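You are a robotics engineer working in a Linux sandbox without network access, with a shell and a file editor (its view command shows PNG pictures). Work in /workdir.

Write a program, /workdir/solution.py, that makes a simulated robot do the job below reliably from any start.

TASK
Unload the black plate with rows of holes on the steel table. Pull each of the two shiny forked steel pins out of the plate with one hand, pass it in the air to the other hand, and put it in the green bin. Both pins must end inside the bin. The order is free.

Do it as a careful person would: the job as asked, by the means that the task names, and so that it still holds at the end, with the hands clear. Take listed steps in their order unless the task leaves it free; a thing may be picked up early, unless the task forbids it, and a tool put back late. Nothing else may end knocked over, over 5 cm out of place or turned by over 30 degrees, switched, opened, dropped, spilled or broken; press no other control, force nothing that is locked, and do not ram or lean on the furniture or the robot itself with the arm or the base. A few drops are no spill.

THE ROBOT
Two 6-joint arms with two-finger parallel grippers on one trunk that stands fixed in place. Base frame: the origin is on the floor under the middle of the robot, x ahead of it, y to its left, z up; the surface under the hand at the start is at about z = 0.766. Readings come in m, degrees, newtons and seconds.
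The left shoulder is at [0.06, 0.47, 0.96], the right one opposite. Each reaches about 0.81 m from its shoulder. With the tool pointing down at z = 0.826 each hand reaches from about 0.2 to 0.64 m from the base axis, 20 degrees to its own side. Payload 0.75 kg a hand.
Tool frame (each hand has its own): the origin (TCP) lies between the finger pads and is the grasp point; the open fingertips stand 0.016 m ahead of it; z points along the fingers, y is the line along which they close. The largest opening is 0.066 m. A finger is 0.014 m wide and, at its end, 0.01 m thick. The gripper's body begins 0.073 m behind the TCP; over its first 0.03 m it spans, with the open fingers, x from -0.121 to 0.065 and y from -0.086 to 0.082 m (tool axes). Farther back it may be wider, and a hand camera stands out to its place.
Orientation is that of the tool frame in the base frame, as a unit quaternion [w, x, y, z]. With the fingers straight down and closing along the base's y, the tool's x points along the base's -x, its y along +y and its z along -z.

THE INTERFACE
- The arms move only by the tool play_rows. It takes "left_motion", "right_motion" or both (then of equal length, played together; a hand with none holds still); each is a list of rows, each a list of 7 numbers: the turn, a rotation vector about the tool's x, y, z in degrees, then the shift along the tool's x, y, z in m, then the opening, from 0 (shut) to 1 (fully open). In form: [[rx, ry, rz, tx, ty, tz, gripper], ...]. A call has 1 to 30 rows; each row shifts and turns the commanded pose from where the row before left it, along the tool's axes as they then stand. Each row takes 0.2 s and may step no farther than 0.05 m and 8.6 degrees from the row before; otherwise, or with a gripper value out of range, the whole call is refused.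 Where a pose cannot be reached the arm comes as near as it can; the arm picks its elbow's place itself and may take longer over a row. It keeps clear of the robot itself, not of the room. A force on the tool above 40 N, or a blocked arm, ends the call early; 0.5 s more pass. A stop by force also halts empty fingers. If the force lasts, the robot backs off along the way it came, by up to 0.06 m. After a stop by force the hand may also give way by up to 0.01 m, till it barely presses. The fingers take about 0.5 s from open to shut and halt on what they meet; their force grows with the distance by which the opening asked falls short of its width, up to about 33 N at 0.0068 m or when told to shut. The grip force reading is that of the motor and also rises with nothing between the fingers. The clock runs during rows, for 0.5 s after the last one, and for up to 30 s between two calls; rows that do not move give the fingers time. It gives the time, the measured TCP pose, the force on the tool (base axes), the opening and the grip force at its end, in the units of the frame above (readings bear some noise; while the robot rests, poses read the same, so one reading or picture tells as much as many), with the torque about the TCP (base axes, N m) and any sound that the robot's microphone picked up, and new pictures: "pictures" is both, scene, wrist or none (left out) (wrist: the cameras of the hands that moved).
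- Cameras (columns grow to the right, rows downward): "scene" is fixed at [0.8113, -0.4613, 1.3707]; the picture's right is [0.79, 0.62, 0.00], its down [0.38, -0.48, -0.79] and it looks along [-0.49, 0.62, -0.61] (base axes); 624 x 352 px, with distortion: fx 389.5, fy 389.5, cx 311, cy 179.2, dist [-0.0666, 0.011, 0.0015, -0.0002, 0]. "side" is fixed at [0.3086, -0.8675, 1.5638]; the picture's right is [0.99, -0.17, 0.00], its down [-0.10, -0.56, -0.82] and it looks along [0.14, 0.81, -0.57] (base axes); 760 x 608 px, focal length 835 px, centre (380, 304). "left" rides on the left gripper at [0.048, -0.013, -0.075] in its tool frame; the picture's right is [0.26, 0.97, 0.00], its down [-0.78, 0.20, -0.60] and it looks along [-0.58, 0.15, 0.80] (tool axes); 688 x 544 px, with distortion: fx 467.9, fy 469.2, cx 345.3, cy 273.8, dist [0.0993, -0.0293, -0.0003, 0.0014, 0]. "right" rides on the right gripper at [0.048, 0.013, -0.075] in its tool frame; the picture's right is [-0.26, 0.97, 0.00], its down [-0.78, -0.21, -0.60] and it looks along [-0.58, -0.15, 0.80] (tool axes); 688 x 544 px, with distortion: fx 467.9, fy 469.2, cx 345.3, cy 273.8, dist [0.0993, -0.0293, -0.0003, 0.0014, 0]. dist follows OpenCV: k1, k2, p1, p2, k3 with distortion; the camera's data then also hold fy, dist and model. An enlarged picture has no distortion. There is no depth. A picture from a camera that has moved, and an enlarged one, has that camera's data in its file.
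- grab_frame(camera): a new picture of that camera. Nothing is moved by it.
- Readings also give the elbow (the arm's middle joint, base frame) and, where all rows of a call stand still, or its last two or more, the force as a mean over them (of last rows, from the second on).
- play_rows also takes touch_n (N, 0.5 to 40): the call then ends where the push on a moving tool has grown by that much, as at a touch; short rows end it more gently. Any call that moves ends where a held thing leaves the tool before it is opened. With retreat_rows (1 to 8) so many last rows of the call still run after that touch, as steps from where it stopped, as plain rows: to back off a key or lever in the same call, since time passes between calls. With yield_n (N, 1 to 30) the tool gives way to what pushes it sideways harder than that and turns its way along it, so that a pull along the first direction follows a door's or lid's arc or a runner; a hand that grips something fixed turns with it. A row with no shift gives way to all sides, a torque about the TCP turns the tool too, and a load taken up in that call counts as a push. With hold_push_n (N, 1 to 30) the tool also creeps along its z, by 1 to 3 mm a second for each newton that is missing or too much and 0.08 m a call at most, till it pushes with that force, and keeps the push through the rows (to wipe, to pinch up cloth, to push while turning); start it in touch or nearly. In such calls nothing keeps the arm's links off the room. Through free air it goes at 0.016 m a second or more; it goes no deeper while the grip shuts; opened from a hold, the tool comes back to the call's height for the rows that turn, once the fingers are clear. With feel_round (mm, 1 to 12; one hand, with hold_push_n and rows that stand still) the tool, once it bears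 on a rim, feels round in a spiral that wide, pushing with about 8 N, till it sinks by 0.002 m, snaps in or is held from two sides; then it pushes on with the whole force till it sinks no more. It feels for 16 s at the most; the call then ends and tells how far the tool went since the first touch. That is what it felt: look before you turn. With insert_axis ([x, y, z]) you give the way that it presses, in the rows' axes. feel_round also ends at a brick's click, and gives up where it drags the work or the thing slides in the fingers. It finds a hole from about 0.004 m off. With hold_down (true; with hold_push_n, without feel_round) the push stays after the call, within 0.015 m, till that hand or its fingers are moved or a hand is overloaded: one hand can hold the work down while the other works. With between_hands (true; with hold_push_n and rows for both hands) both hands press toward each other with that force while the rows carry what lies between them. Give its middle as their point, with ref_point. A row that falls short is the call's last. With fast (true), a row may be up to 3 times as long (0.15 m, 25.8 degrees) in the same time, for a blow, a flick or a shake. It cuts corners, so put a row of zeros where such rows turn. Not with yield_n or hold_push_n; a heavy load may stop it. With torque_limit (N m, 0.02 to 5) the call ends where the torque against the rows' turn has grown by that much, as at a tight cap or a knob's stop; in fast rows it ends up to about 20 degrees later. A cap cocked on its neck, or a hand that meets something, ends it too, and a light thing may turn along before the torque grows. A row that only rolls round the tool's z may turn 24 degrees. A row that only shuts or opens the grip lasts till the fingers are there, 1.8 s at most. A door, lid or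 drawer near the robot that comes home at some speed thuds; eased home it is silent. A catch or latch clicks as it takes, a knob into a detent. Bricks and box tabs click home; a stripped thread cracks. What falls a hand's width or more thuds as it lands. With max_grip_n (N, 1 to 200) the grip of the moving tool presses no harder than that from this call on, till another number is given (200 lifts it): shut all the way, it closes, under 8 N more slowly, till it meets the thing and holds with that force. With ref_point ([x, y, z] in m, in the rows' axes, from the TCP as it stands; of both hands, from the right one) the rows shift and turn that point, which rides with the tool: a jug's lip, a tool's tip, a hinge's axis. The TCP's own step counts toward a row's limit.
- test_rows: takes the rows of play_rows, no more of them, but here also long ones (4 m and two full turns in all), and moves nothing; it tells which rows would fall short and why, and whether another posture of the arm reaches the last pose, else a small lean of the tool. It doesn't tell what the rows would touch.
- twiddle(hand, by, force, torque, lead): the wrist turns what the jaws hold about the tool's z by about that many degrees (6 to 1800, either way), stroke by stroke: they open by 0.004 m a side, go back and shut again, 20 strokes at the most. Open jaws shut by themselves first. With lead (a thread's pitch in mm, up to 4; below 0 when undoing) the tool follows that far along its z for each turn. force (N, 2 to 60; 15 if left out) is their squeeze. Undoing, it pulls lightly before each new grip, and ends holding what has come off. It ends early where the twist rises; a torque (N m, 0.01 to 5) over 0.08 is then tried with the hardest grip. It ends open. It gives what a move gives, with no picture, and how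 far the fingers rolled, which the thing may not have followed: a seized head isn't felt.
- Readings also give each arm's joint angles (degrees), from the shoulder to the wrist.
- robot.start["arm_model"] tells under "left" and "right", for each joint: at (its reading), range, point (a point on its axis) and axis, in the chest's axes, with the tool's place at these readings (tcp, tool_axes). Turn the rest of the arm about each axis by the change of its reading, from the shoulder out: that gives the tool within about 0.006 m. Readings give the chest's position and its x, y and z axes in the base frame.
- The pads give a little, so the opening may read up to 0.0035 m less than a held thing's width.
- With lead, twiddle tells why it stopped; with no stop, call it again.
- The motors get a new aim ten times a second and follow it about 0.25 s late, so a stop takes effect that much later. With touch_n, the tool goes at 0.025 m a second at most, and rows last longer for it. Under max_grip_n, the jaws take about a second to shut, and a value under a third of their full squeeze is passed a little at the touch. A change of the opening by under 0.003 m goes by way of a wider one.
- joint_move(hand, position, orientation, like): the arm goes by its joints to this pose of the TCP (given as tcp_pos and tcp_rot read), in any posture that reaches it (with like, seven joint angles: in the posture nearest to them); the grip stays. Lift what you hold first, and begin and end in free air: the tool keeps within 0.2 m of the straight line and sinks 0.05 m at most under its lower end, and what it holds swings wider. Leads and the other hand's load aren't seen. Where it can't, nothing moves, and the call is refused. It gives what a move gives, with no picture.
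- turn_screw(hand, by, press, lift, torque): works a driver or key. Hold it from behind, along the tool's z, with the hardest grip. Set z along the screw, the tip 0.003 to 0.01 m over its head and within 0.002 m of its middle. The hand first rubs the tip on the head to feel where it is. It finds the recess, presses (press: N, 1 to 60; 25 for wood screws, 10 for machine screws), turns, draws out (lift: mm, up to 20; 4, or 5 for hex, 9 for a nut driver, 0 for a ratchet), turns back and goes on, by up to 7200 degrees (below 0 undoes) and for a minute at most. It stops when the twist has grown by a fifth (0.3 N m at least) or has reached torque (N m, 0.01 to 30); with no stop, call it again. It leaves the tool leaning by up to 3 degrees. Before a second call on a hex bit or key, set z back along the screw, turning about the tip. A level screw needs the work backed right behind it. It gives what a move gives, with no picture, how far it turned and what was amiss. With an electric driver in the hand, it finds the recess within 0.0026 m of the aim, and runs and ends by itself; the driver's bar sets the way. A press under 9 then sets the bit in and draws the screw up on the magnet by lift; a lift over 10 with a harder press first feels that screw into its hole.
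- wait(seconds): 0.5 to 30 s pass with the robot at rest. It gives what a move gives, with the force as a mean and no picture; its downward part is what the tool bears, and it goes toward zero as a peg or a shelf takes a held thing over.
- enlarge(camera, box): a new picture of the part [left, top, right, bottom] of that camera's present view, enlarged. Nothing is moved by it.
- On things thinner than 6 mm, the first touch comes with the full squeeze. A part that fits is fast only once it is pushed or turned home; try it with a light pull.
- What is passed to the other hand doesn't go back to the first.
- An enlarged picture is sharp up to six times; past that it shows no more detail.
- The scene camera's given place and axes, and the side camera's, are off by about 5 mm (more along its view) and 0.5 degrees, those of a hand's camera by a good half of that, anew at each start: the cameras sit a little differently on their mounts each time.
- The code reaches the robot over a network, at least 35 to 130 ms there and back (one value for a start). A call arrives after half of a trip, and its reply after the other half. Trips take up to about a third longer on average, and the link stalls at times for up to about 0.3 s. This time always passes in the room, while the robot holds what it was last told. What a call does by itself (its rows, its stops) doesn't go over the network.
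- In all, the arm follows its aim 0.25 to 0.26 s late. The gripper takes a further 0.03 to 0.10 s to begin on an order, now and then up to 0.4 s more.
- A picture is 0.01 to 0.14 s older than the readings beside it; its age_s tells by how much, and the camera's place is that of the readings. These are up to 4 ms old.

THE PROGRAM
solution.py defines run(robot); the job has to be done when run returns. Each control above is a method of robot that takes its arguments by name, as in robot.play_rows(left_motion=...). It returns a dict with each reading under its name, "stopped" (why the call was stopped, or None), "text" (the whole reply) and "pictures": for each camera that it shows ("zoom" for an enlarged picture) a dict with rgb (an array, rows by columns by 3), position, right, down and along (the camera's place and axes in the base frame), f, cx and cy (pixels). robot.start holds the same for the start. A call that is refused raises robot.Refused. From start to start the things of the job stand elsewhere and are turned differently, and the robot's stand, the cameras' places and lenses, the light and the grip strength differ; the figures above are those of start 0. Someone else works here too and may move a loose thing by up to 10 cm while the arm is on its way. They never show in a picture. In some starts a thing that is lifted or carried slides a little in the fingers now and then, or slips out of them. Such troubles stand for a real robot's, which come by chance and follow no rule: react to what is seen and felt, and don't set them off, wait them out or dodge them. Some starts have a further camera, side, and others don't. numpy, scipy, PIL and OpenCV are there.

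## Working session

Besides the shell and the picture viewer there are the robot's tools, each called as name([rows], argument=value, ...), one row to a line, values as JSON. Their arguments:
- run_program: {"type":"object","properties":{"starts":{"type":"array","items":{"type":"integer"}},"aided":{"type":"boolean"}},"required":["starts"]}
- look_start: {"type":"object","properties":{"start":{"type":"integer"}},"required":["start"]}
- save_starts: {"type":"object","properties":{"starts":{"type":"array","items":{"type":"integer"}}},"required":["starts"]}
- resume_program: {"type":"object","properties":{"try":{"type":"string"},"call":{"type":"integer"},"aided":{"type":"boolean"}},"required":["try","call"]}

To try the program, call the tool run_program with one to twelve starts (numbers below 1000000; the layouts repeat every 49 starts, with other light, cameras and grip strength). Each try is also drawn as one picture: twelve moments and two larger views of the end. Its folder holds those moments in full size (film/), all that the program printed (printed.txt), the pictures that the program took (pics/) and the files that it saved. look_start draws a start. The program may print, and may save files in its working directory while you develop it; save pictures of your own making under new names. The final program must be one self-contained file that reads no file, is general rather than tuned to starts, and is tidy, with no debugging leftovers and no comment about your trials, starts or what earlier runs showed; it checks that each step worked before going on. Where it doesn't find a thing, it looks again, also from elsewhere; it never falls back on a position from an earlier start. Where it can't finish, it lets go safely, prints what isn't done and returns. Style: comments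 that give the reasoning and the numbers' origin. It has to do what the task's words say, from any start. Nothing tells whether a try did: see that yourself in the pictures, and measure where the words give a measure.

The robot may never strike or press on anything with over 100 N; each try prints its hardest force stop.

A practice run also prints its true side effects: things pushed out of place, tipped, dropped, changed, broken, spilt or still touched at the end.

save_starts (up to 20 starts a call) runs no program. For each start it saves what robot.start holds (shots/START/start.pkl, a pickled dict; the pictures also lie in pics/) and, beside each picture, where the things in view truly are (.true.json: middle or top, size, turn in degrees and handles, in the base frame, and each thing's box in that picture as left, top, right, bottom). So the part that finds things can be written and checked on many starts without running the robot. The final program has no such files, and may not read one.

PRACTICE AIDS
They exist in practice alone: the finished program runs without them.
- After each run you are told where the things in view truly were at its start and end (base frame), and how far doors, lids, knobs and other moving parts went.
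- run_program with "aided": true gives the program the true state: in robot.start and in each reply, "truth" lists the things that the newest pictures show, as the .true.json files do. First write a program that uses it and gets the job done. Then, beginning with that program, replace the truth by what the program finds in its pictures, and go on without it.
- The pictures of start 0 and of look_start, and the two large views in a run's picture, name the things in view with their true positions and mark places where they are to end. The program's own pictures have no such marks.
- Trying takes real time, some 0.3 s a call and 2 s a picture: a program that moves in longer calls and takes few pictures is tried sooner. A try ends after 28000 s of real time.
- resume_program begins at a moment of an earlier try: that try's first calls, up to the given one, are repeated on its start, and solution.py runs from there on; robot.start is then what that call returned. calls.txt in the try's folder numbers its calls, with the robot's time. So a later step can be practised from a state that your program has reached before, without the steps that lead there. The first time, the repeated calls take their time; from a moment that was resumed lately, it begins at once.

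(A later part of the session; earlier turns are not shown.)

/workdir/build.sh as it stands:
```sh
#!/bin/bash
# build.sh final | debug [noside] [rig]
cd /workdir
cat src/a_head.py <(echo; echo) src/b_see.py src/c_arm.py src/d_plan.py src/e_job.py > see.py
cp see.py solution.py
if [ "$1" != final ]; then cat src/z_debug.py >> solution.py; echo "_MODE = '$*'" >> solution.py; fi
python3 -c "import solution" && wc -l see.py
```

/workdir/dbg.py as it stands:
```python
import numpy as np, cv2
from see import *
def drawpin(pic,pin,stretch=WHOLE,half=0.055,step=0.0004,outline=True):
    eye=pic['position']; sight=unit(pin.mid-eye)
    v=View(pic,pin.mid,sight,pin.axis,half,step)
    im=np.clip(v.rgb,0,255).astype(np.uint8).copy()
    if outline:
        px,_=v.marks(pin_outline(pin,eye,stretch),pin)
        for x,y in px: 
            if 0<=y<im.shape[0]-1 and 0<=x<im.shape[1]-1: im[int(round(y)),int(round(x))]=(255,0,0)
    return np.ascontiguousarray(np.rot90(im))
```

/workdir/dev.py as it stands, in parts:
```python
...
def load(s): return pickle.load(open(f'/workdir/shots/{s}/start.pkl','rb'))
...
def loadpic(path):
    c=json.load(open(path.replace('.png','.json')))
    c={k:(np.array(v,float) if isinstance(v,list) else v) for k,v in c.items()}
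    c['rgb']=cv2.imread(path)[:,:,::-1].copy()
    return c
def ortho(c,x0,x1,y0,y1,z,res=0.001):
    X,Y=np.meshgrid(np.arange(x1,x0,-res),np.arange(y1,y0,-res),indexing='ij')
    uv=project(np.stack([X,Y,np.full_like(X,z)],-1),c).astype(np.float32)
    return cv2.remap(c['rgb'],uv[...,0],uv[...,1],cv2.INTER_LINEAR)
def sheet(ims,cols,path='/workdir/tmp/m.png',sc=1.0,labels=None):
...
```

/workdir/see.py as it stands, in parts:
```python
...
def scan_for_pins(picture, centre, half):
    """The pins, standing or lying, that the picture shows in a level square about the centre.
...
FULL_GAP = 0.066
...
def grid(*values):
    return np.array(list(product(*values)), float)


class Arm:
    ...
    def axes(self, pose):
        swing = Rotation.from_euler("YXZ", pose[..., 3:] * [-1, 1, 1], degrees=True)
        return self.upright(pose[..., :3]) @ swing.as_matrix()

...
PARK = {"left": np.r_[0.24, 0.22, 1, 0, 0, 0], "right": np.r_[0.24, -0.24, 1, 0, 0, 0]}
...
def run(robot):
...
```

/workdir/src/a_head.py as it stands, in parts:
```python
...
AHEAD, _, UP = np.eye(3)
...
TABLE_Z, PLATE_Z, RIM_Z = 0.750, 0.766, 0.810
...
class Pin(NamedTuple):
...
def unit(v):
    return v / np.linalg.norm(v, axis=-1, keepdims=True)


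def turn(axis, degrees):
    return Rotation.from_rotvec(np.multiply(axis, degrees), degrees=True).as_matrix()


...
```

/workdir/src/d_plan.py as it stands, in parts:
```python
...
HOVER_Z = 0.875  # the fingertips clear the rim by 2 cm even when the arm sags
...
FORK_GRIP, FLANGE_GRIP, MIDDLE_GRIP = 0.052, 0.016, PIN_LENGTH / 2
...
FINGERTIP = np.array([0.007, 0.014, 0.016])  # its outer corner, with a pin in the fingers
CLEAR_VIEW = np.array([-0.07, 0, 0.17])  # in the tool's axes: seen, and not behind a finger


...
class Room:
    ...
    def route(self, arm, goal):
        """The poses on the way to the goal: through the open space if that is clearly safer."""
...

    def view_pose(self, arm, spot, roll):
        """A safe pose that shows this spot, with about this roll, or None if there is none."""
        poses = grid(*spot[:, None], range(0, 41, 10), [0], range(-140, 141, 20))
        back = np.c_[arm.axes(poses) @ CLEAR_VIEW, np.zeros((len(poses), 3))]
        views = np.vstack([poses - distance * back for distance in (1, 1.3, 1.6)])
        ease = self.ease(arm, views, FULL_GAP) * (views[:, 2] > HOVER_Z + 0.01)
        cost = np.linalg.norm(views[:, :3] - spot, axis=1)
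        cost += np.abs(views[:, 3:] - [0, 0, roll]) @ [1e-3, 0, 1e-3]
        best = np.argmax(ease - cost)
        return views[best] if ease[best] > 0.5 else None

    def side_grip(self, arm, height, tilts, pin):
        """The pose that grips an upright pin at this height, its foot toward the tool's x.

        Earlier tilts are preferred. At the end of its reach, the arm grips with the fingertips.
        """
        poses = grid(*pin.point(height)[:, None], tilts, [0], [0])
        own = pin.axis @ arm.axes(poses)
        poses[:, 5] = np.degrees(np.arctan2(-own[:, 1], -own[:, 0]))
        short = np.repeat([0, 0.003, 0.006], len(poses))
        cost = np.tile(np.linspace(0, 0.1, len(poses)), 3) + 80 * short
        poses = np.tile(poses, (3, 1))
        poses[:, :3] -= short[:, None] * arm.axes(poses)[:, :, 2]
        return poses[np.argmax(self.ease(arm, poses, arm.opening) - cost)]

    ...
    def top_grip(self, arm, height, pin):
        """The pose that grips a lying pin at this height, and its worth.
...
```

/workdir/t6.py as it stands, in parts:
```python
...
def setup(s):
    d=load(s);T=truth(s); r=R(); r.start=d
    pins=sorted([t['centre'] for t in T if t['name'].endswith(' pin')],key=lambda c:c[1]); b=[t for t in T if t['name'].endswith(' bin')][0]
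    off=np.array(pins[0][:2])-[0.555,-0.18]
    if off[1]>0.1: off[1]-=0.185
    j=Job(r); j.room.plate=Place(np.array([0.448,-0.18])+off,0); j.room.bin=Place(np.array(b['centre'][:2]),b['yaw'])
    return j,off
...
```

```bash
cd /workdir && python3 - <<'E'
s=open('src/d_plan.py').read()
a=s.index('    def view_pose'); b=s.index('    def side_grip')
s=s[:a]+'''    def view_pose(self, arm, spot, roll):
        """A safe pose that shows this spot, with about this roll, or None if there is none."""
        poses = grid(*spot[:, None], range(0, 41, 10), range(-45, 46, 15), range(-140, 141, 20))
        back = np.c_[arm.axes(poses) @ CLEAR_VIEW, np.zeros((len(poses), 3))]
        views = np.vstack([poses - distance * back for distance in (1, 1.3, 1.6)])
        ease = self.ease(arm, views, FULL_GAP) * (views[:, 2] > HOVER_Z + 0.01)
        # From 30 degrees off upright, a standing pin shows its side and the bin most of its floor.
        slant = np.degrees(np.arccos(-arm.axes(views)[:, 2] @ unit(CLEAR_VIEW - CAMERA)))
        cost = np.linalg.norm(views[:, :3] - spot, axis=1) + ((slant - 30) / 70) ** 2
        cost += np.abs(views[:, 3:] - [0, 0, roll]) @ [3e-4, 1e-3, 7e-4]
        best = np.argmax(ease - cost)
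        return views[best] if ease[best] > 0.5 else None

'''+s[b:]
s=s.replace("CLEAR_VIEW = np.array([-0.07, 0, 0.17])  # in the tool's axes: seen, and not behind a finger\n","# In the tool's axes: the hand's camera, and a point that it sees and no finger hides.\nCAMERA, CLEAR_VIEW = np.array([0.048, 0, -0.075]), np.array([-0.07, 0, 0.17])\n")
open('src/d_plan.py','w').write(s)
E
./build.sh debug; cat > t10.py <<'E'
from t6 import *
for s in (0,3,6,16,20,24,35,48):
    j,off=setup(s); room=j.room
    out=[]
    for r in (0,120,-120):
        v=room.view_pose(j.left,np.r_[room.bin.xy,PLATE_Z],r)
        j.left.aim=PARK['left']; rt=room.route(j.left,v)
        way=np.vstack([np.linspace(a,b,15) for a,b in zip([j.left.aim,*rt],rt)])
        out.append((round(float(v[2]),2),v[3:].astype(int).tolist(),int(np.degrees(np.arccos(-j.left.axes(v)[2]@unit(CLEAR_VIEW-CAMERA)))),len(rt),round(float(room.ease(j.left,way).min()),2)))
    v=room.view_pose(j.right,np.r_[np.array([0.555,0.005])+off,0.784],0)
    print(s,out,np.round(v,2))
# reach map for lying pins
j,off=setup(0); room=j.room; room.bin=None
t=time.time()
for xy in [(0.581,-0.159),(0.689,-0.182),(0.588,0.007),(0.39,-0.07),(0.64,0.05),(0.45,0.1),(0.72,-0.1)]:
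    row=[]
    for h in range(0,360,45):
        pin=Pin(np.r_[xy,0.775 if xy[0]<0.61 else 0.759],turn(UP,h)[:,0])
        row.append('/'.join(f'{max(0,room.top_grip(a,g,pin)[1])*10:.0f}' for a,g in [(j.right,FORK_GRIP),(j.right,MIDDLE_GRIP),(j.left,MIDDLE_GRIP)]))
    print(xy,row)
print((time.time()-t)/7/24)
E
python3 t10.py
```

```text
1044 see.py
0 [(0.92, [0, -45, 40], 33, 1, 1.0), (0.92, [30, -45, 120], 27, 1, 1.0), (0.97, [30, -15, -140], 30, 1, 1.0)] [ 0.48 -0.06  0.94 10.    0.    0.  ]
3 [(0.92, [0, -45, 40], 33, 1, 1.0), (0.92, [30, -45, 120], 27, 1, 1.0), (0.9, [40, 0, -100], 42, 1, 0.83)] [ 0.48 -0.06  0.94 10.    0.    0.  ]
6 [(0.92, [0, -15, -20], 33, 1, 1.0), (0.93, [0, -45, 120], 25, 1, 1.0), (0.93, [30, 0, -120], 27, 1, 0.84)] [ 0.47 -0.04  0.92 20.    0.    0.  ]
16 [(0.93, [0, -15, 0], 29, 1, 1.0), (0.93, [0, -45, 120], 25, 1, 1.0), (0.93, [30, 0, -120], 27, 1, 1.0)] [ 0.48 -0.06  0.94 10.    0.    0.  ]
20 [(0.92, [10, 0, 0], 35, 1, 1.0), (0.93, [30, 0, 120], 27, 1, 1.0), (0.93, [30, 0, -120], 27, 1, 1.0)] [ 0.47 -0.04  0.92 20.    0.    0.  ]
24 [(0.92, [0, -45, 40], 33, 1, 1.0), (0.92, [30, -45, 120], 27, 1, 1.0), (0.91, [30, -15, -120], 38, 1, 0.95)] [ 0.48 -0.06  0.94 10.    0.    0.  ]
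35 [(0.9, [0, -45, 20], 42, 1, 0.98), (0.91, [40, -45, 120], 33, 1, 1.0), (0.94, [40, -15, -120], 42, 1, 1.0)] [ 0.52 -0.03  0.92 20.    0.    0.  ]
48 [(0.93, [0, -15, 0], 29, 1, 1.0), (0.92, [40, 0, 120], 33, 1, 1.0), (0.93, [30, 0, -120], 27, 1, 1.0)] [ 0.48 -0.06  0.94 10.    0.    0.  ]
(0.581, -0.159) ['7/10/0', '7/10/0', '8/9/0', '8/9/0', '8/10/0', '9/10/0', '9/9/0', '8/9/0']
(0.689, -0.182) ['0/9/0', '0/9/0', '0/5/0', '2/4/0', '8/9/0', '9/9/0', '3/5/0', '0/4/0']
(0.588, 0.007) ['0/6/8', '0/9/0', '0/5/1', '0/0/6', '5/6/8', '7/9/0', '5/5/1', '0/0/6']
(0.39, -0.07) ['10/10/9', '10/10/8', '10/10/9', '9/10/9', '9/10/9', '8/10/8', '10/10/9', '10/10/9']
(0.64, 0.05) ['0/0/3', '0/0/0', '0/0/0', '0/0/2', '0/0/3', '0/0/0', '0/0/0', '0/0/2']
(0.45, 0.1) ['0/7/9', '0/9/9', '0/8/8', '0/2/9', '7/7/9', '8/9/9', '8/8/8', '2/2/9']
(0.72, -0.1) ['0/0/0', '0/0/0', '0/0/0', '0/0/0', '0/0/0', '0/0/0', '0/0/0', '0/0/0']
0.20786672830581665
```

run_program(starts=[10,22,23,17,25,35,16], aided=true)

```text
start 10: the program ran to its end; ended at 360 s after 101 calls; force stops 0; side effects: none; picture: runs/011_start10/film.png
truly, at the start (base frame, m): burred steel pin middle [0.555, 0.005, 0.784], turned -80.0 degrees; green parts bin middle [0.329, 0.176, 0.78], turned -167.0 degrees; burred steel pin middle [0.555, -0.18, 0.784], turned -65.0 degrees; bolt middle [0.55, 0.135, 0.759], turned -90.0 degrees; blue bench buffer middle [0.538, 0.5, 0.94], slid to 0.0 (shut 0.0, open 0.018); cream regulator knob middle [0.229, 0.461, 0.785], turned to 135.0 degrees (shut 0.0, open 270.0); buffer wheel spindle middle [0.535, 0.581, 1.003], turned to -0.0 degrees (shut 0.0, open 360.0); buffer switch middle [0.641, 0.49, 0.878], turned to 0.0 degrees (shut 0.0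, open 45.0)
truly, at the end (base frame, m): burred steel pin middle [0.347, 0.2, 0.763], turned 73.0 degrees; green parts bin middle [0.329, 0.176, 0.78], turned -167.0 degrees; burred steel pin middle [0.346, 0.128, 0.763], turned 131.0 degrees; cream regulator knob middle [0.229, 0.461, 0.785], turned to 135.0 degrees (shut 0.0, open 270.0); black air knob middle [0.241, 0.518, 0.783], turned to 0.0 degrees (shut 0.0, open 90.0); bolt middle [0.55, 0.135, 0.759], turned -90.0 degrees; blue bench buffer middle [0.538, 0.5, 0.94], slid to 0.0 (shut 0.0, open 0.018)
truly, parts that move: blue bench buffer slides from 0 (shut) to 18 (open) mm: 0 at the start, 0 to 0 on the way, 0 at the end; cream regulator knob turns from 0 (shut) to 270 (open) degrees: 135 at the start, 135 to 135 on the way, 135 at the end; buffer wheel spindle turns from 0 (shut) to 360 (open) degrees: -0 at the start, -0 to -0 on the way, -0 at the end; buffer switch turns from 0 (shut) to 45 (open) degrees: 0 at the start, 0 to 0 on the way, 0 at the end; black air knob turns from 0 (shut) to 90 (open) degrees: 0 at the start, 0 to 0 on the way, 0 at the end; gauge needle turns from 0 (shut) to 270 (open) degrees: 0 at the start, 0 to 0 on the way, 0 at the end
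Both pins lie in the bin.
calls 101 t 360.4 trac pickR pass put_ trac trac pickR pass put_ trac

start 22: the program ran to its end; ended at 819 s after 154 calls; force stops 0; side effects: none; picture: runs/011_start22/film.png
truly, at the start (base frame, m): burred steel pin middle [0.555, 0.005, 0.784], turned -80.0 degrees; green parts bin middle [0.385, 0.154, 0.78], turned 146.0 degrees; burred steel pin middle [0.555, -0.18, 0.784], turned -65.0 degrees; cream regulator knob middle [0.229, 0.461, 0.785], turned to 135.0 degrees (shut 0.0, open 270.0); bolt middle [0.647, 0.18, 0.759], turned -90.0 degrees; blue bench buffer middle [0.538, 0.5, 0.94], slid to 0.0 (shut 0.0, open 0.018); black air knob middle [0.241, 0.518, 0.783], turned to 0.0 degrees (shut 0.0, open 90.0)
truly, at the end (base frame, m): burred steel pin middle [0.362, 0.1, 0.763], turned 13.0 degrees; green parts bin middle [0.386, 0.153, 0.78], turned 146.0 degrees; burred steel pin middle [0.339, 0.118, 0.763], turned -1.0 degrees
truly, parts that move: cream regulator knob turns from 0 (shut) to 270 (open) degrees: 135 at the start, 135 to 135 on the way, 135 at the end; blue bench buffer slides from 0 (shut) to 18 (open) mm: 0 at the start, 0 to 0 on the way, 0 at the end; black air knob turns from 0 (shut) to 90 (open) degrees: 0 at the start, 0 to 0 on the way, 0 at the end; buffer wheel spindle turns from 0 (shut) to 360 (open) degrees: -0 at the start, -0 to -0 on the way, -0 at the end; buffer switch turns from 0 (shut) to 45 (open) degrees: 0 at the start, 0 to 0 on the way, 0 at the end; tablet wake key slides from 0 (shut) to 2 (open) mm: -0 at the start, -0 to -0 on the way, -0 at the end; gauge needle turns from 0 (shut) to 270 (open) degrees: 0 at the start, 0 to 0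 on the way, 0 at the end
Setback: the pin was seen neither in the bin nor within reach.
Not done: 1 of the two pins did not arrive in the bin.
calls 154 t 819.0 trac pickR pass put_ trac trac pickR pass put_ trac !Lost

start 23: the program ran to its end; ended at 3317 s after 583 calls; force stops 0; side effects: none; picture: runs/011_start23/film.png
truly, at the start (base frame, m): burred steel pin middle [0.555, 0.005, 0.784], turned -80.0 degrees; green parts bin middle [0.378, 0.207, 0.78], turned -76.0 degrees; burred steel pin middle [0.555, -0.18, 0.784], turned -65.0 degrees; bolt middle [0.625, 0.18, 0.759], turned -90.0 degrees; cream regulator knob middle [0.23, 0.461, 0.785], turned to 135.0 degrees (shut 0.0, open 270.0); blue bench buffer middle [0.538, 0.5, 0.94], slid to 0.0 (shut 0.0, open 0.018)
truly, at the end (base frame, m): burred steel pin middle [0.369, 0.206, 0.763], turned 144.0 degrees; green parts bin middle [0.378, 0.207, 0.78], turned -76.0 degrees; burred steel pin middle [0.38, 0.184, 0.763], turned 146.0 degrees
truly, parts that move: cream regulator knob turns from 0 (shut) to 270 (open) degrees: 135 at the start, 135 to 135 on the way, 135 at the end; blue bench buffer slides from 0 (shut) to 18 (open) mm: 0 at the start, 0 to 0 on the way, 0 at the end; buffer wheel spindle turns from 0 (shut) to 360 (open) degrees: -0 at the start, -0 to -0 on the way, -0 at the end; buffer switch turns from 0 (shut) to 45 (open) degrees: 0 at the start, 0 to 0 on the way, 0 at the end; gauge needle turns from 0 (shut) to 270 (open) degrees: 0 at the start, 0 to 0 on the way, 0 at the end; black air knob turns from 0 (shut) to 90 (open) degrees: 0 at the start, 0 to 0 on the way, 0 at the end; air nozzle button slides from 0 (shut) to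 4 (open) mm: -0 at the start, -0 to -0 on the way, -0 at the end
Setback: row 24 steps farther than a row can; nothing moved.
Setback: row 1 steps farther than a row can; nothing moved.
Setback: row 24 steps farther than a row can; nothing moved.
Setback: row 1 steps farther than a row can; nothing moved.
Setback: row 24 steps farther than a row can; nothing moved.
Setback: row 1 steps farther than a row can; nothing moved.
Setback: row 24 steps farther than a row can; nothing moved.
Setback: row 1 steps farther than a row can; nothing moved.
Setback: row 24 steps farther than a row can; nothing moved.
Setback: row 1 steps farther than a row can; nothing moved.
Setback: row 24 steps farther than a row can; nothing moved.
Setback: row 1 steps farther than a row can; nothing moved.
Setback: row 24 steps farther than a row can; nothing moved.
Setback: row 1 steps farther than a row can; nothing moved.
Setback: row 24 steps farther than a row can; nothing moved.
Setback: row 1 steps farther than a row can; nothing moved.
Setback: row 24 steps farther than a row can; nothing moved.
Stopped: row 1 steps farther than a row can; nothing moved.
Not done: 1 of the two pins did not arrive in the bin.
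calls 565 t 3316.4 trac pickR pass put_ trac trac pickR pass put_ trac trac trac trac trac trac trac trac trac trac trac trac trac trac trac trac trac

start 17: the program ran to its end; ended at 752 s after 147 calls; force stops 0; side effects: none; picture: runs/011_start17/film.png
truly, at the start (base frame, m): burred steel pin middle [0.605, 0.055, 0.784], turned -80.0 degrees; green parts bin middle [0.448, 0.193, 0.78], turned 87.0 degrees; burred steel pin middle [0.605, -0.13, 0.784], turned -65.0 degrees; gauge needle middle [0.276, 0.45, 0.794], turned to 0.0 degrees (shut 0.0, open 270.0); cream regulator knob middle [0.28, 0.511, 0.785], turned to 135.0 degrees (shut 0.0, open 270.0); bolt middle [0.6, 0.269, 0.759], turned -90.0 degrees
truly, at the end (base frame, m): burred steel pin middle [0.369, 0.185, 0.763], turned -3.0 degrees; green parts bin middle [0.448, 0.193, 0.78], turned 87.0 degrees; burred steel pin middle [0.451, 0.176, 0.763], turned 157.0 degrees; cream regulator knob middle [0.28, 0.511, 0.785], turned to 135.0 degrees (shut 0.0, open 270.0); black air knob middle [0.291, 0.568, 0.783], turned to 0.0 degrees (shut 0.0, open 90.0); bolt middle [0.6, 0.269, 0.759], turned -90.0 degrees
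truly, parts that move: gauge needle turns from 0 (shut) to 270 (open) degrees: 0 at the start, 0 to 0 on the way, 0 at the end; cream regulator knob turns from 0 (shut) to 270 (open) degrees: 135 at the start, 135 to 135 on the way, 135 at the end; black air knob turns from 0 (shut) to 90 (open) degrees: 0 at the start, 0 to 0 on the way, 0 at the end; blue bench buffer slides from 0 (shut) to 18 (open) mm: 0 at the start, 0 to 0 on the way, 0 at the end; buffer switch turns from 0 (shut) to 45 (open) degrees: 0 at the start, 0 to 0 on the way, 0 at the end; buffer wheel spindle turns from 0 (shut) to 360 (open) degrees: -0 at the start, -0 to -0 on the way, -0 at the end; air nozzle button slides from 0 (shut) to 4 (open) mm: -0 at the start, -0 to -0 on the way, -0 at the end
Setback: the pin was seen neither in the bin nor within reach.
Not done: 1 of the two pins did not arrive in the bin.
calls 147 t 752.0 trac pickR pass put_ trac trac pickR pass put_ trac !Lost

start 25: the program ran to its end; ended at 1246 s after 199 calls; force stops 1, the hardest at 40 N; side effects: none; picture: runs/011_start25/film.png
truly, at the start (base frame, m): burred steel pin middle [0.555, 0.055, 0.784], turned -80.0 degrees; green parts bin middle [0.497, 0.201, 0.78], turned -163.0 degrees; burred steel pin middle [0.555, -0.13, 0.784], turned -65.0 degrees; bolt middle [0.656, 0.23, 0.759], turned -90.0 degrees; cream regulator knob middle [0.229, 0.511, 0.785], turned to 135.0 degrees (shut 0.0, open 270.0)
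truly, at the end (base frame, m): burred steel pin middle [0.506, 0.154, 0.763], turned 130.0 degrees; green parts bin middle [0.5, 0.198, 0.78], turned -163.0 degrees; burred steel pin middle [0.537, 0.16, 0.763], turned -39.0 degrees; cream regulator knob middle [0.229, 0.511, 0.785], turned to 135.0 degrees (shut 0.0, open 270.0); black air knob middle [0.241, 0.568, 0.783], turned to 0.0 degrees (shut 0.0, open 90.0); blue bench buffer middle [0.538, 0.55, 0.94], slid to 0.0 (shut 0.0, open 0.018)
truly, parts that move: cream regulator knob turns from 0 (shut) to 270 (open) degrees: 135 at the start, 135 to 135 on the way, 135 at the end; black air knob turns from 0 (shut) to 90 (open) degrees: 0 at the start, 0 to 0 on the way, 0 at the end; blue bench buffer slides from 0 (shut) to 18 (open) mm: 0 at the start, 0 to 0 on the way, 0 at the end; buffer wheel spindle turns from 0 (shut) to 360 (open) degrees: -0 at the start, -0 to -0 on the way, -0 at the end; gauge needle turns from 0 (shut) to 270 (open) degrees: 0 at the start, 0 to 0 on the way, 0 at the end
Setback: the pin was seen neither in the bin nor within reach.
Setback: the right arm was stopped: stopped in row 5 (right hand): the force on the tool passed its limit at 40 N (the readings are from after the stop); the commanded pose is now the measured one.
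Setback: the pin was seen neither in the bin nor within reach.
Not done: 2 of the two pins did not arrive in the bin.
calls 199 t 1245.9 trac pickR pass put_ trac !Lost trac pickR !Blocked pass put_ trac !Lost

start 35: the program ran to its end; ended at 1076 s after 193 calls; force stops 1, the hardest at 40 N; side effects: none; picture: runs/011_start35/film.png
truly, at the start (base frame, m): burred steel pin middle [0.605, 0.055, 0.784], turned -80.0 degrees; green parts bin middle [0.606, 0.234, 0.78], turned 143.0 degrees; burred steel pin middle [0.605, -0.13, 0.784], turned -65.0 degrees; cream regulator knob middle [0.28, 0.511, 0.785], turned to 135.0 degrees (shut 0.0, open 270.0); blue bench buffer middle [0.588, 0.55, 0.94], slid to 0.0 (shut 0.0, open 0.018); black air knob middle [0.291, 0.568, 0.783], turned to 0.0 degrees (shut 0.0, open 90.0)
truly, at the end (base frame, m): burred steel pin middle [0.583, 0.283, 0.763], turned 145.0 degrees; green parts bin middle [0.606, 0.234, 0.78], turned 143.0 degrees; burred steel pin middle [0.659, 0.252, 0.763], turned 179.0 degrees; cream regulator knob middle [0.28, 0.511, 0.785], turned to 135.0 degrees (shut 0.0, open 270.0); black air knob middle [0.291, 0.568, 0.783], turned to 0.0 degrees (shut 0.0, open 90.0)
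truly, parts that move: cream regulator knob turns from 0 (shut) to 270 (open) degrees: 135 at the start, 135 to 135 on the way, 135 at the end; blue bench buffer slides from 0 (shut) to 18 (open) mm: 0 at the start, 0 to 0 on the way, 0 at the end; black air knob turns from 0 (shut) to 90 (open) degrees: 0 at the start, 0 to 0 on the way, 0 at the end; buffer switch turns from 0 (shut) to 45 (open) degrees: 0 at the start, 0 to 0 on the way, 0 at the end; buffer wheel spindle turns from 0 (shut) to 360 (open) degrees: -0 at the start, -0 to -0 on the way, -0 at the end
Setback: the right hand lost sight of the pin.
Setback: the left arm was stopped: stopped in row 4 (left hand): the force on the tool passed its limit at 40 N (the readings are from after the stop); the commanded pose is now the measured one.
Setback: the pin was seen neither in the bin nor within reach.
Not done: 1 of the two pins did not arrive in the bin.
calls 193 t 1076.2 trac pickR pass put_ trac trac pickR !Failed trac pickR pass put_ trac !Blocked trac !Lost

start 16: the program ran to its end; ended at 346 s after 98 calls; force stops 0; side effects: none; picture: runs/011_start16/film.png
truly, at the start (base frame, m): burred steel pin middle [0.555, 0.005, 0.784], turned -80.0 degrees; green parts bin middle [0.437, 0.188, 0.78], turned 28.0 degrees; burred steel pin middle [0.555, -0.18, 0.784], turned -65.0 degrees; cream regulator knob middle [0.229, 0.461, 0.785], turned to 135.0 degrees (shut 0.0, open 270.0); blue bench buffer middle [0.538, 0.5, 0.94], slid to 0.0 (shut 0.0, open 0.018)
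truly, at the end (base frame, m): burred steel pin middle [0.467, 0.186, 0.763], turned -43.0 degrees; green parts bin middle [0.439, 0.189, 0.78], turned 28.0 degrees; burred steel pin middle [0.429, 0.219, 0.763], turned -49.0 degrees; cream regulator knob middle [0.229, 0.461, 0.785], turned to 135.0 degrees (shut 0.0, open 270.0); black air knob middle [0.241, 0.518, 0.783], turned to 0.0 degrees (shut 0.0, open 90.0); blue bench buffer middle [0.538, 0.5, 0.94], slid to 0.0 (shut 0.0, open 0.018)
truly, parts that move: cream regulator knob turns from 0 (shut) to 270 (open) degrees: 135 at the start, 135 to 135 on the way, 135 at the end; blue bench buffer slides from 0 (shut) to 18 (open) mm: 0 at the start, 0 to 0 on the way, 0 at the end; black air knob turns from 0 (shut) to 90 (open) degrees: 0 at the start, 0 to 0 on the way, 0 at the end; buffer switch turns from 0 (shut) to 45 (open) degrees: 0 at the start, 0 to 0 on the way, 0 at the end
Both pins lie in the bin.
calls 98 t 346.0 trac pickR pass put_ trac trac pickR pass put_ trac
```

```bash
cd /workdir && cat > looks.py <<'E'
# looks.py RUN STEPINDEX [n]: the pictures scanned in the k-th track_down
import sys, glob, re
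from dev import loadpic, sheet
def scans(r):
    T=open(f'runs/{r}/debug.txt').read().split('\n'); it={c:iter(sorted(glob.glob(f'runs/{r}/pics/*_{c}.png'))[1:]) for c in ('left','right')}
    k=-1; out=[]
    for i,l in enumerate(T):
        if l.startswith('STEP track'): k+=1
        m=re.match(r'#(\d+) grab_frame (left|right) ?(.*)',l)
        if m:
            f=next(it[m[2]],None)
            if f: out.append((k,int(m[1]),f,eval(m[3] or '[]'),T[i+1].strip()))
    return out
if __name__=='__main__':
    ims=[];lab=[]
    for a in sys.argv[1:]:
        r,k,n=a.split(':')
        for kk,c,f,tr,nxt in [x for x in scans(r) if x[0]==int(k) and x[4].startswith('scan')][:int(n)]:
            ims.append(loadpic(f)['rgb']); lab.append(f'{r[-2:]}#{c}'); print(r[-2:],c,nxt[14:200])
    sheet(ims,3,sc=0.55,labels=lab)
E
python3 looks.py 011_start22:3:3 011_start17:3:3 011_start25:1:3 011_start35:4:3; grep -B3 -A3 "stopped in" runs/011_start25/debug.txt runs/011_start35/debug.txt | cut -c18-200
```

```text
22 99 at [0.38  0.148 0.766] [] [32s]
22 101 at [0.38  0.148 0.766] [] [37s]
22 104 at [0.38  0.148 0.766] [(0.48, [0.351, 0.132, 0.748], [-0.1, -1.0, -0.1], True)] [29s]
17 91 at [0.444 0.184 0.766] [(0.43, [0.449, 0.168, 0.76], [-0.4, -0.9, 0.0], True)] [31s]
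17 93 at [0.444 0.184 0.766] [] [20s]
17 96 at [0.444 0.184 0.766] [] [34s]
25 51 at [0.496 0.204 0.766] [(0.47, [0.551, 0.066, 0.786], [-0.0, 0.0, 1.0], False)] [27s]
25 53 at [0.496 0.204 0.766] [] [33s]
25 56 at [0.496 0.204 0.766] [] [46s]
35 103 at [0.62  0.236 0.766] [] [24s]
35 105 at [0.62  0.236 0.766] [(0.48, [0.678, 0.223, 0.772], [-0.1, -1.0, -0.0], True)] [30s]
35 108 at [0.62  0.236 0.766] [] [19s]
debug.txt-   side_grip [ 0.554  0.069  0.804 45.     0.    -2.472] miss [ 1.8  0.4 -0.5] ease [0.555] [0s]
debug.txt-#117 play_rows r t684.6 [0.552 0.07  0.805] gap 0.018 F [3 3 3] q [48 67 38  1 30 -3] 
debug.txt-   note_held right [0.014 0.    0.014] [-0.71   0.    -0.704] [0s]
debug.txt:#118 play_rows r t686.1 [0.55  0.066 0.811] gap 0.0183 F [10 10  2] q [48 66 38  0 32 -3] stopped in row 5 (right hand): the force on the tool passed its limit at 40 N (the 
debug.txt:   TEXT ['stops so far: 1, the hardest at 40 N', 'stopped in row 5 (right hand): the force on the tool passed its limit at 40 N (the readings are from after the stop); the c
debug.txt:!! raise Blocked the right arm was stopped: stopped in row 5 (right hand): the force on the tool passed its limit at 40 N (the readings are from after the stop); the command
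debug.txt-#119 play_rows r t688.6 [0.548 0.064 0.841] gap 0.0182 F [ 5  4 -8] q [48 63 38  0 37 -3] 
debug.txt-STEP pass_over
debug.txt-#120 play_rows r t691.6 [ 0.391 -0.032  0.923] gap 0.0182 F [12 15 -3] q [ 53  19 102   0  15   0] 

debug.txt-#141 play_rows l t637.4 [0.601 0.005 0.892] gap 0.0659 F [-24  21   0] q [41 58 36  0 46 80] 
debug.txt-#142 grab_frame left [('bur', [0.583, 0.283, 0.763], 145.0, 91), ('gre', [0.606, 0.234, 0.78], 143.0, 0), ('bur', [0.659, 0.252, 0.763], 179.0, 91)]
debug.txt-   scan_for_pins at [ 0.74  -0.004  0.766] [] [20s]
debug.txt:#143 play_rows l t650.8 [0.606 0.03  0.878] gap 0.0659 F [-23  19   1] q [ 42  58  39 -14  48  81] stopped in row 4 (left hand): the force on the tool passed its limit at 40
debug.txt:   TEXT ['stops so far: 1, the hardest at 40 N', 'stopped in row 4 (left hand): the force on the tool passed its limit at 40 N (the readings are from after the stop); the co
debug.txt:!! raise Blocked the left arm was stopped: stopped in row 4 (left hand): the force on the tool passed its limit at 40 N (the readings are from after the stop); the commanded
debug.txt-STEP track_down
debug.txt-#144 play_rows l t654.8 [0.51  0.154 0.866] gap 0.0659 F [ 20 -22  -6] q [ 49  55  50 -43  90  20] 
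debug.txt-#145 grab_frame left [('bur', [0.583, 0.283, 0.763], 145.0, 91), ('gre', [0.606, 0.234, 0.78], 143.0, 0), ('bur', [0.659, 0.252, 0.763], 179.0, 91)]
```

View /workdir/tmp/m.png

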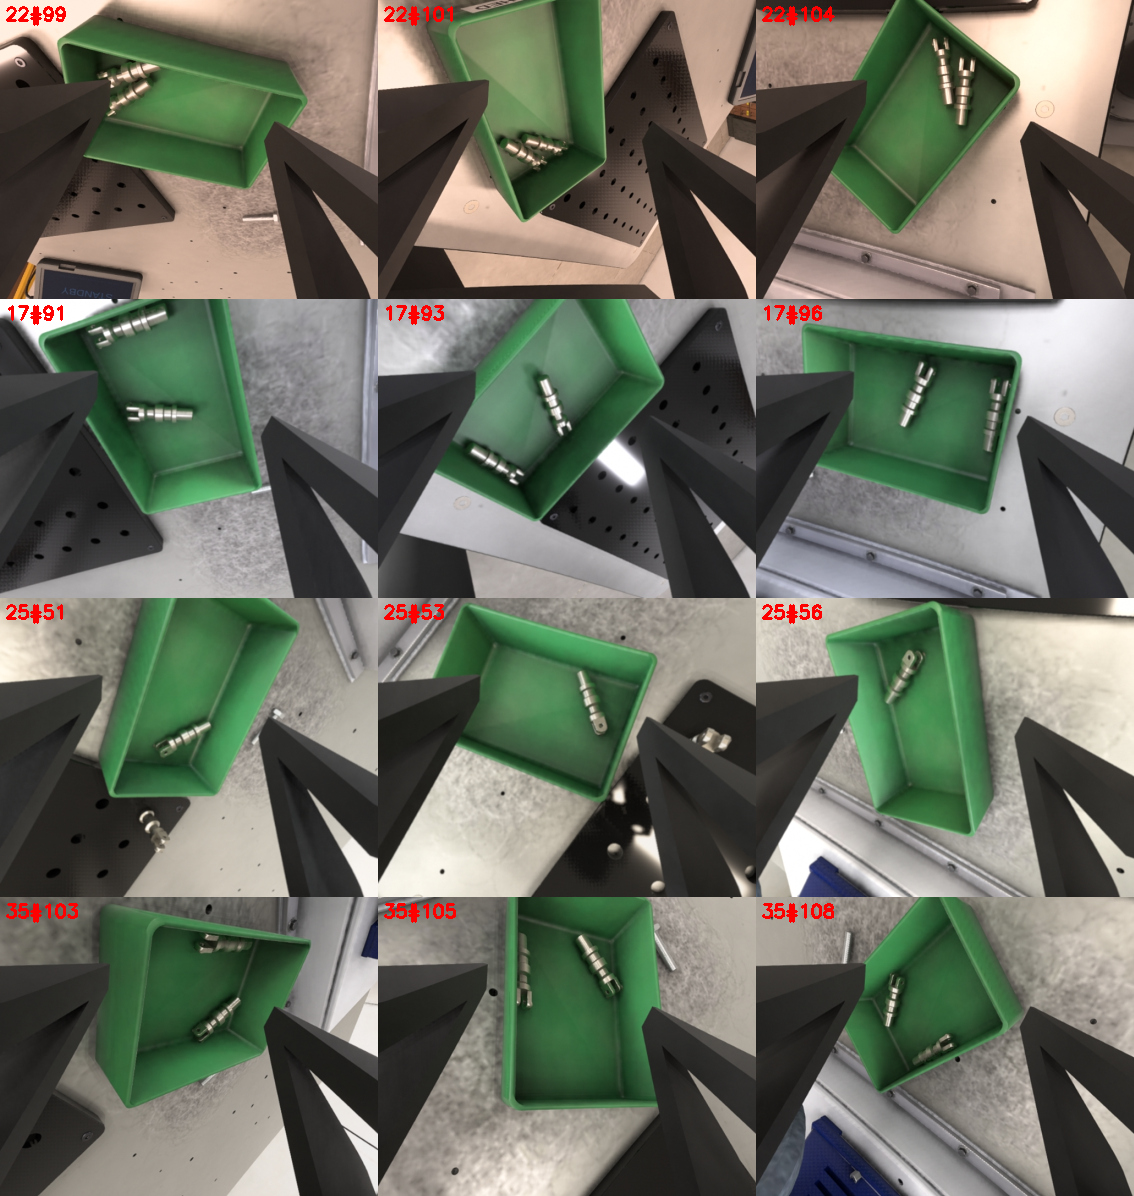

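```bash
cd /workdir && cat > t11.py <<'E'
import see, sys, numpy as np, cv2
from see import *
from looks import scans
from dev import loadpic, sheet
from dbg import drawpin
from multiprocessing import Pool
cv2.setNumThreads(1)
np.set_printoptions(precision=3,suppress=True,linewidth=200)
_f=see.fit_pin
def one(x):
    k,c,f,tr,nxt=x
    p=loadpic(f); spot=np.array(nxt[nxt.index('[')+1:nxt.index(']')].split(),float); log=[]
    def g(pic,guess,*a):
        r=_f(pic,guess,*a); log.append((guess,r)); return r
    see.fit_pin=g
    scan_for_pins(p,spot,0.16)
    pins=[np.array(t[1]) for t in tr if t[0]=='bur']; out=[]; ims=[]
    for i in range(0,len(log),3):
        gs=log[i+1][0]; d=min(np.linalg.norm((gs.mid-q)[:2]) for q in pins)
        out.append(f"d{d*1000:.0f}:"+'/'.join(f'{r.score*100:.0f}' for _,r in log[i:i+3]))
        if d<0.025: ims.append(drawpin(p,max([r for _,r in log[i+1:i+3]],key=lambda r:r.score),half=0.048))
    return f"{f[14:16]}#{c} {' '.join(out)}",ims
X=[]
for a in sys.argv[1:]:
    r,k,n=a.split(':'); X+=[x for x in scans(r) if x[0]==int(k) and x[4].startswith('scan')][:int(n)]
ims=[]
with Pool(2) as P:
    for t,i in P.imap(one,X): print(t); ims+=i
sheet(ims[:24],6,sc=0.8)
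E
OMP_NUM_THREADS=1 python3 t11.py 011_start22:3:3 011_start17:3:3 011_start25:1:3 011_start35:4:3
```

```text
22#99 d11:25/14/35 d68:29/15/17 d14:26/26/18 d204:20/14/0
22#101 d37:31/18/20 d7:25/16/15 d59:18/15/14 d60:19/17/12
22#104 d5:0/22/48 d5:0/16/36 d33:0/13/14 d48:0/11/20
17#91 d11:0/23/43 d6:0/20/39 d70:0/17/21 d85:27/13/18
17#93 d4:0/19/29 d7:27/23/34 d81:18/18/24 d101:21/11/11
17#96 d5:0/25/35 d13:0/14/26 d192:20/7/9 d21:0/14/14
25#51 d10:27/22/30 d21:47/17/19 d83:22/19/15 d121:18/17/20
25#53 d108:0/19/15 d89:0/16/17 d7:0/23/37 d20:0/20/20
25#56 d9:24/21/32 d54:22/14/11 d238:23/16/14 d252:0/8/8
35#103 d48:26/23/37 d24:17/23/27 d65:25/22/38 d70:27/28/36
35#105 d39:28/23/48 d35:27/18/20 d134:0/15/10 d144:30/19/21
35#108 d27:26/22/34 d22:24/23/25 d127:31/26/31 d70:19/0/29
```

View /workdir/tmp/m.png

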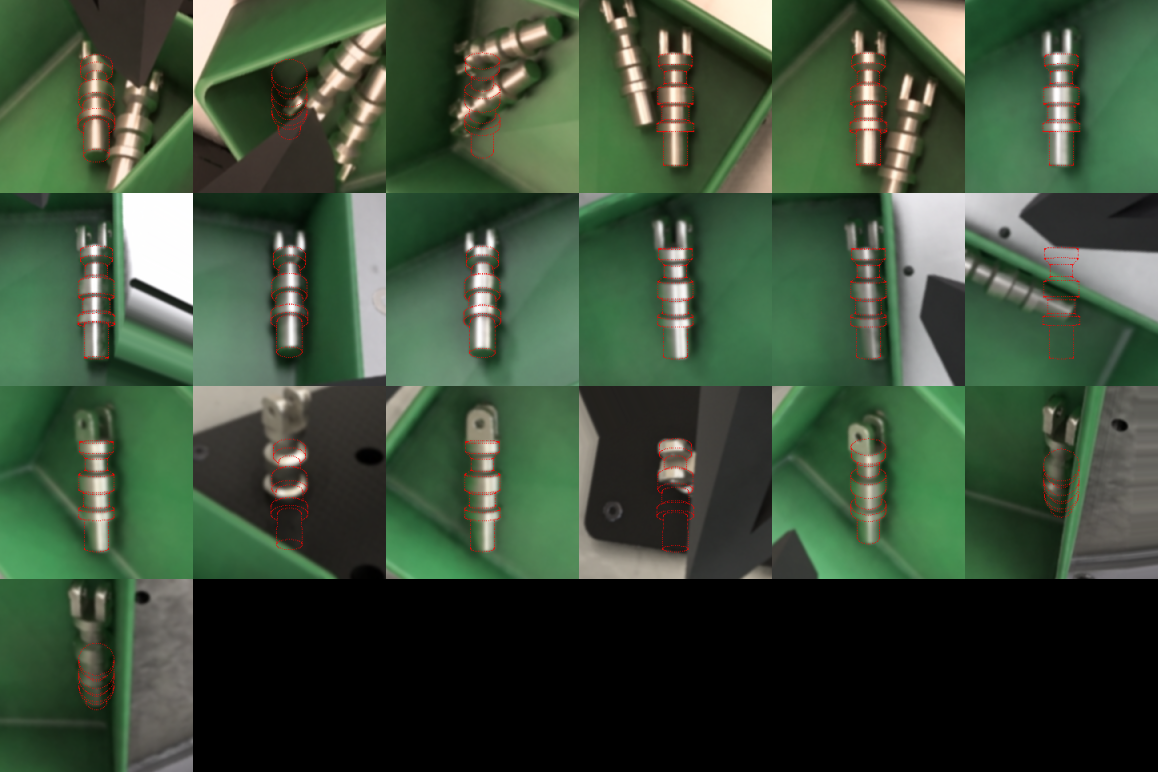

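```bash
cd /workdir && python3 - <<'E'
from dev import *
d=load(0)
ims=[]
for z in (0.881,):
  for cam in ('scene','side'):
    im=ortho(d['pictures'][cam],-0.15,0.45,-0.6,0.6,z,0.002).copy()
    for x in (0.1,0.15,0.2,0.25):
        r=int((0.45-x)/0.002); cv2.line(im,(0,r),(40,r),(255,0,0),1); cv2.line(im,(280,r),(320,r),(255,0,0),1); cv2.putText(im,str(x),(42,r),0,0.4,(255,0,0))
    ims.append(im)
sheet(ims,2)
E
grep -n "route\|row 24" runs/011_start23/debug.txt | head -5; awk '/STEP track/{n++} n==4' runs/011_start23/debug.txt | grep play_rows | tail -3; python3 - <<'E'
import cProfile,pstats,sys
sys.path.insert(0,'/workdir')
from see import *
from looks import scans
from dev import loadpic
import os; os.chdir('/workdir'); cv2.setNumThreads(1)
x=[x for x in scans('011_start17') if x[1]==91][0]; p=loadpic(x[2])
cProfile.run("scan_for_pins(p,np.array([0.444,0.184,0.766]),0.16)",'/tmp/pr')
pstats.Stats('/tmp/pr').sort_stats('cumtime').print_stats(14)
E
```

```text
171:   route 2 to [  0.396   0.332   0.917  30.    -30.     80.   ] [0s]
187:   route 2 to [  0.436   0.078   0.958   0.    -45.      0.   ] [0s]
206:   route 2 to [ 0.343  0.453  1.014 10.     0.     0.   ] [0s]
210:   route 2 to [  0.503   0.071   0.907  20.    -45.     60.   ] [0s]
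214:   route 2 to [  0.381   0.313   0.938  30.    -15.      0.   ] [0s]
#143 play_rows l t716.5 [0.114 0.144 0.931] gap 0.0655 F [  1 -14   0] q [ 81   0 115  -1  66   1] 
#144 play_rows l t723.1 [0.1   0.257 0.935] gap 0.0655 F [  0 -13  -1] q [ 80 -22 137  -1  65   1] 
#145 play_rows l t729.7 [0.086 0.37  0.937] gap 0.0655 F [  1 -10   2] q [ 77 -51 152  -1  78   1] 
Mon Dec 21 10:56:18 2026    /tmp/pr

         1927021 function calls (1926853 primitive calls) in 19.031 seconds

   Ordered by: cumulative time
   List reduced from 209 to 14 due to restriction <14>

   ncalls  tottime  percall  cumtime  percall filename:lineno(function)
        1    0.000    0.000   19.030   19.030 {built-in method builtins.exec}
        1    0.001    0.001   19.030   19.030 <string>:1(<module>)
        1    0.191    0.191   19.029   19.029 /workdir/see.py:260(scan_for_pins)
       12    0.066    0.006   14.785    1.232 /workdir/see.py:204(fit_pin)
   113/41    0.000    0.000   10.127    0.247 {built-in method builtins.max}
       48    0.001    0.000   10.126    0.211 /workdir/see.py:226(<genexpr>)
       36    0.013    0.000   10.126    0.281 /workdir/see.py:229(polish)
     7080    0.190    0.000    6.454    0.001 /workdir/see.py:243(misfit)
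     7800    0.882    0.000    5.928    0.001 /workdir/see.py:151(marks)
      144    3.800    0.026    3.800    0.026 {filter2D}
      720    0.112    0.000    2.817    0.004 /workdir/see.py:162(best_shift)
```

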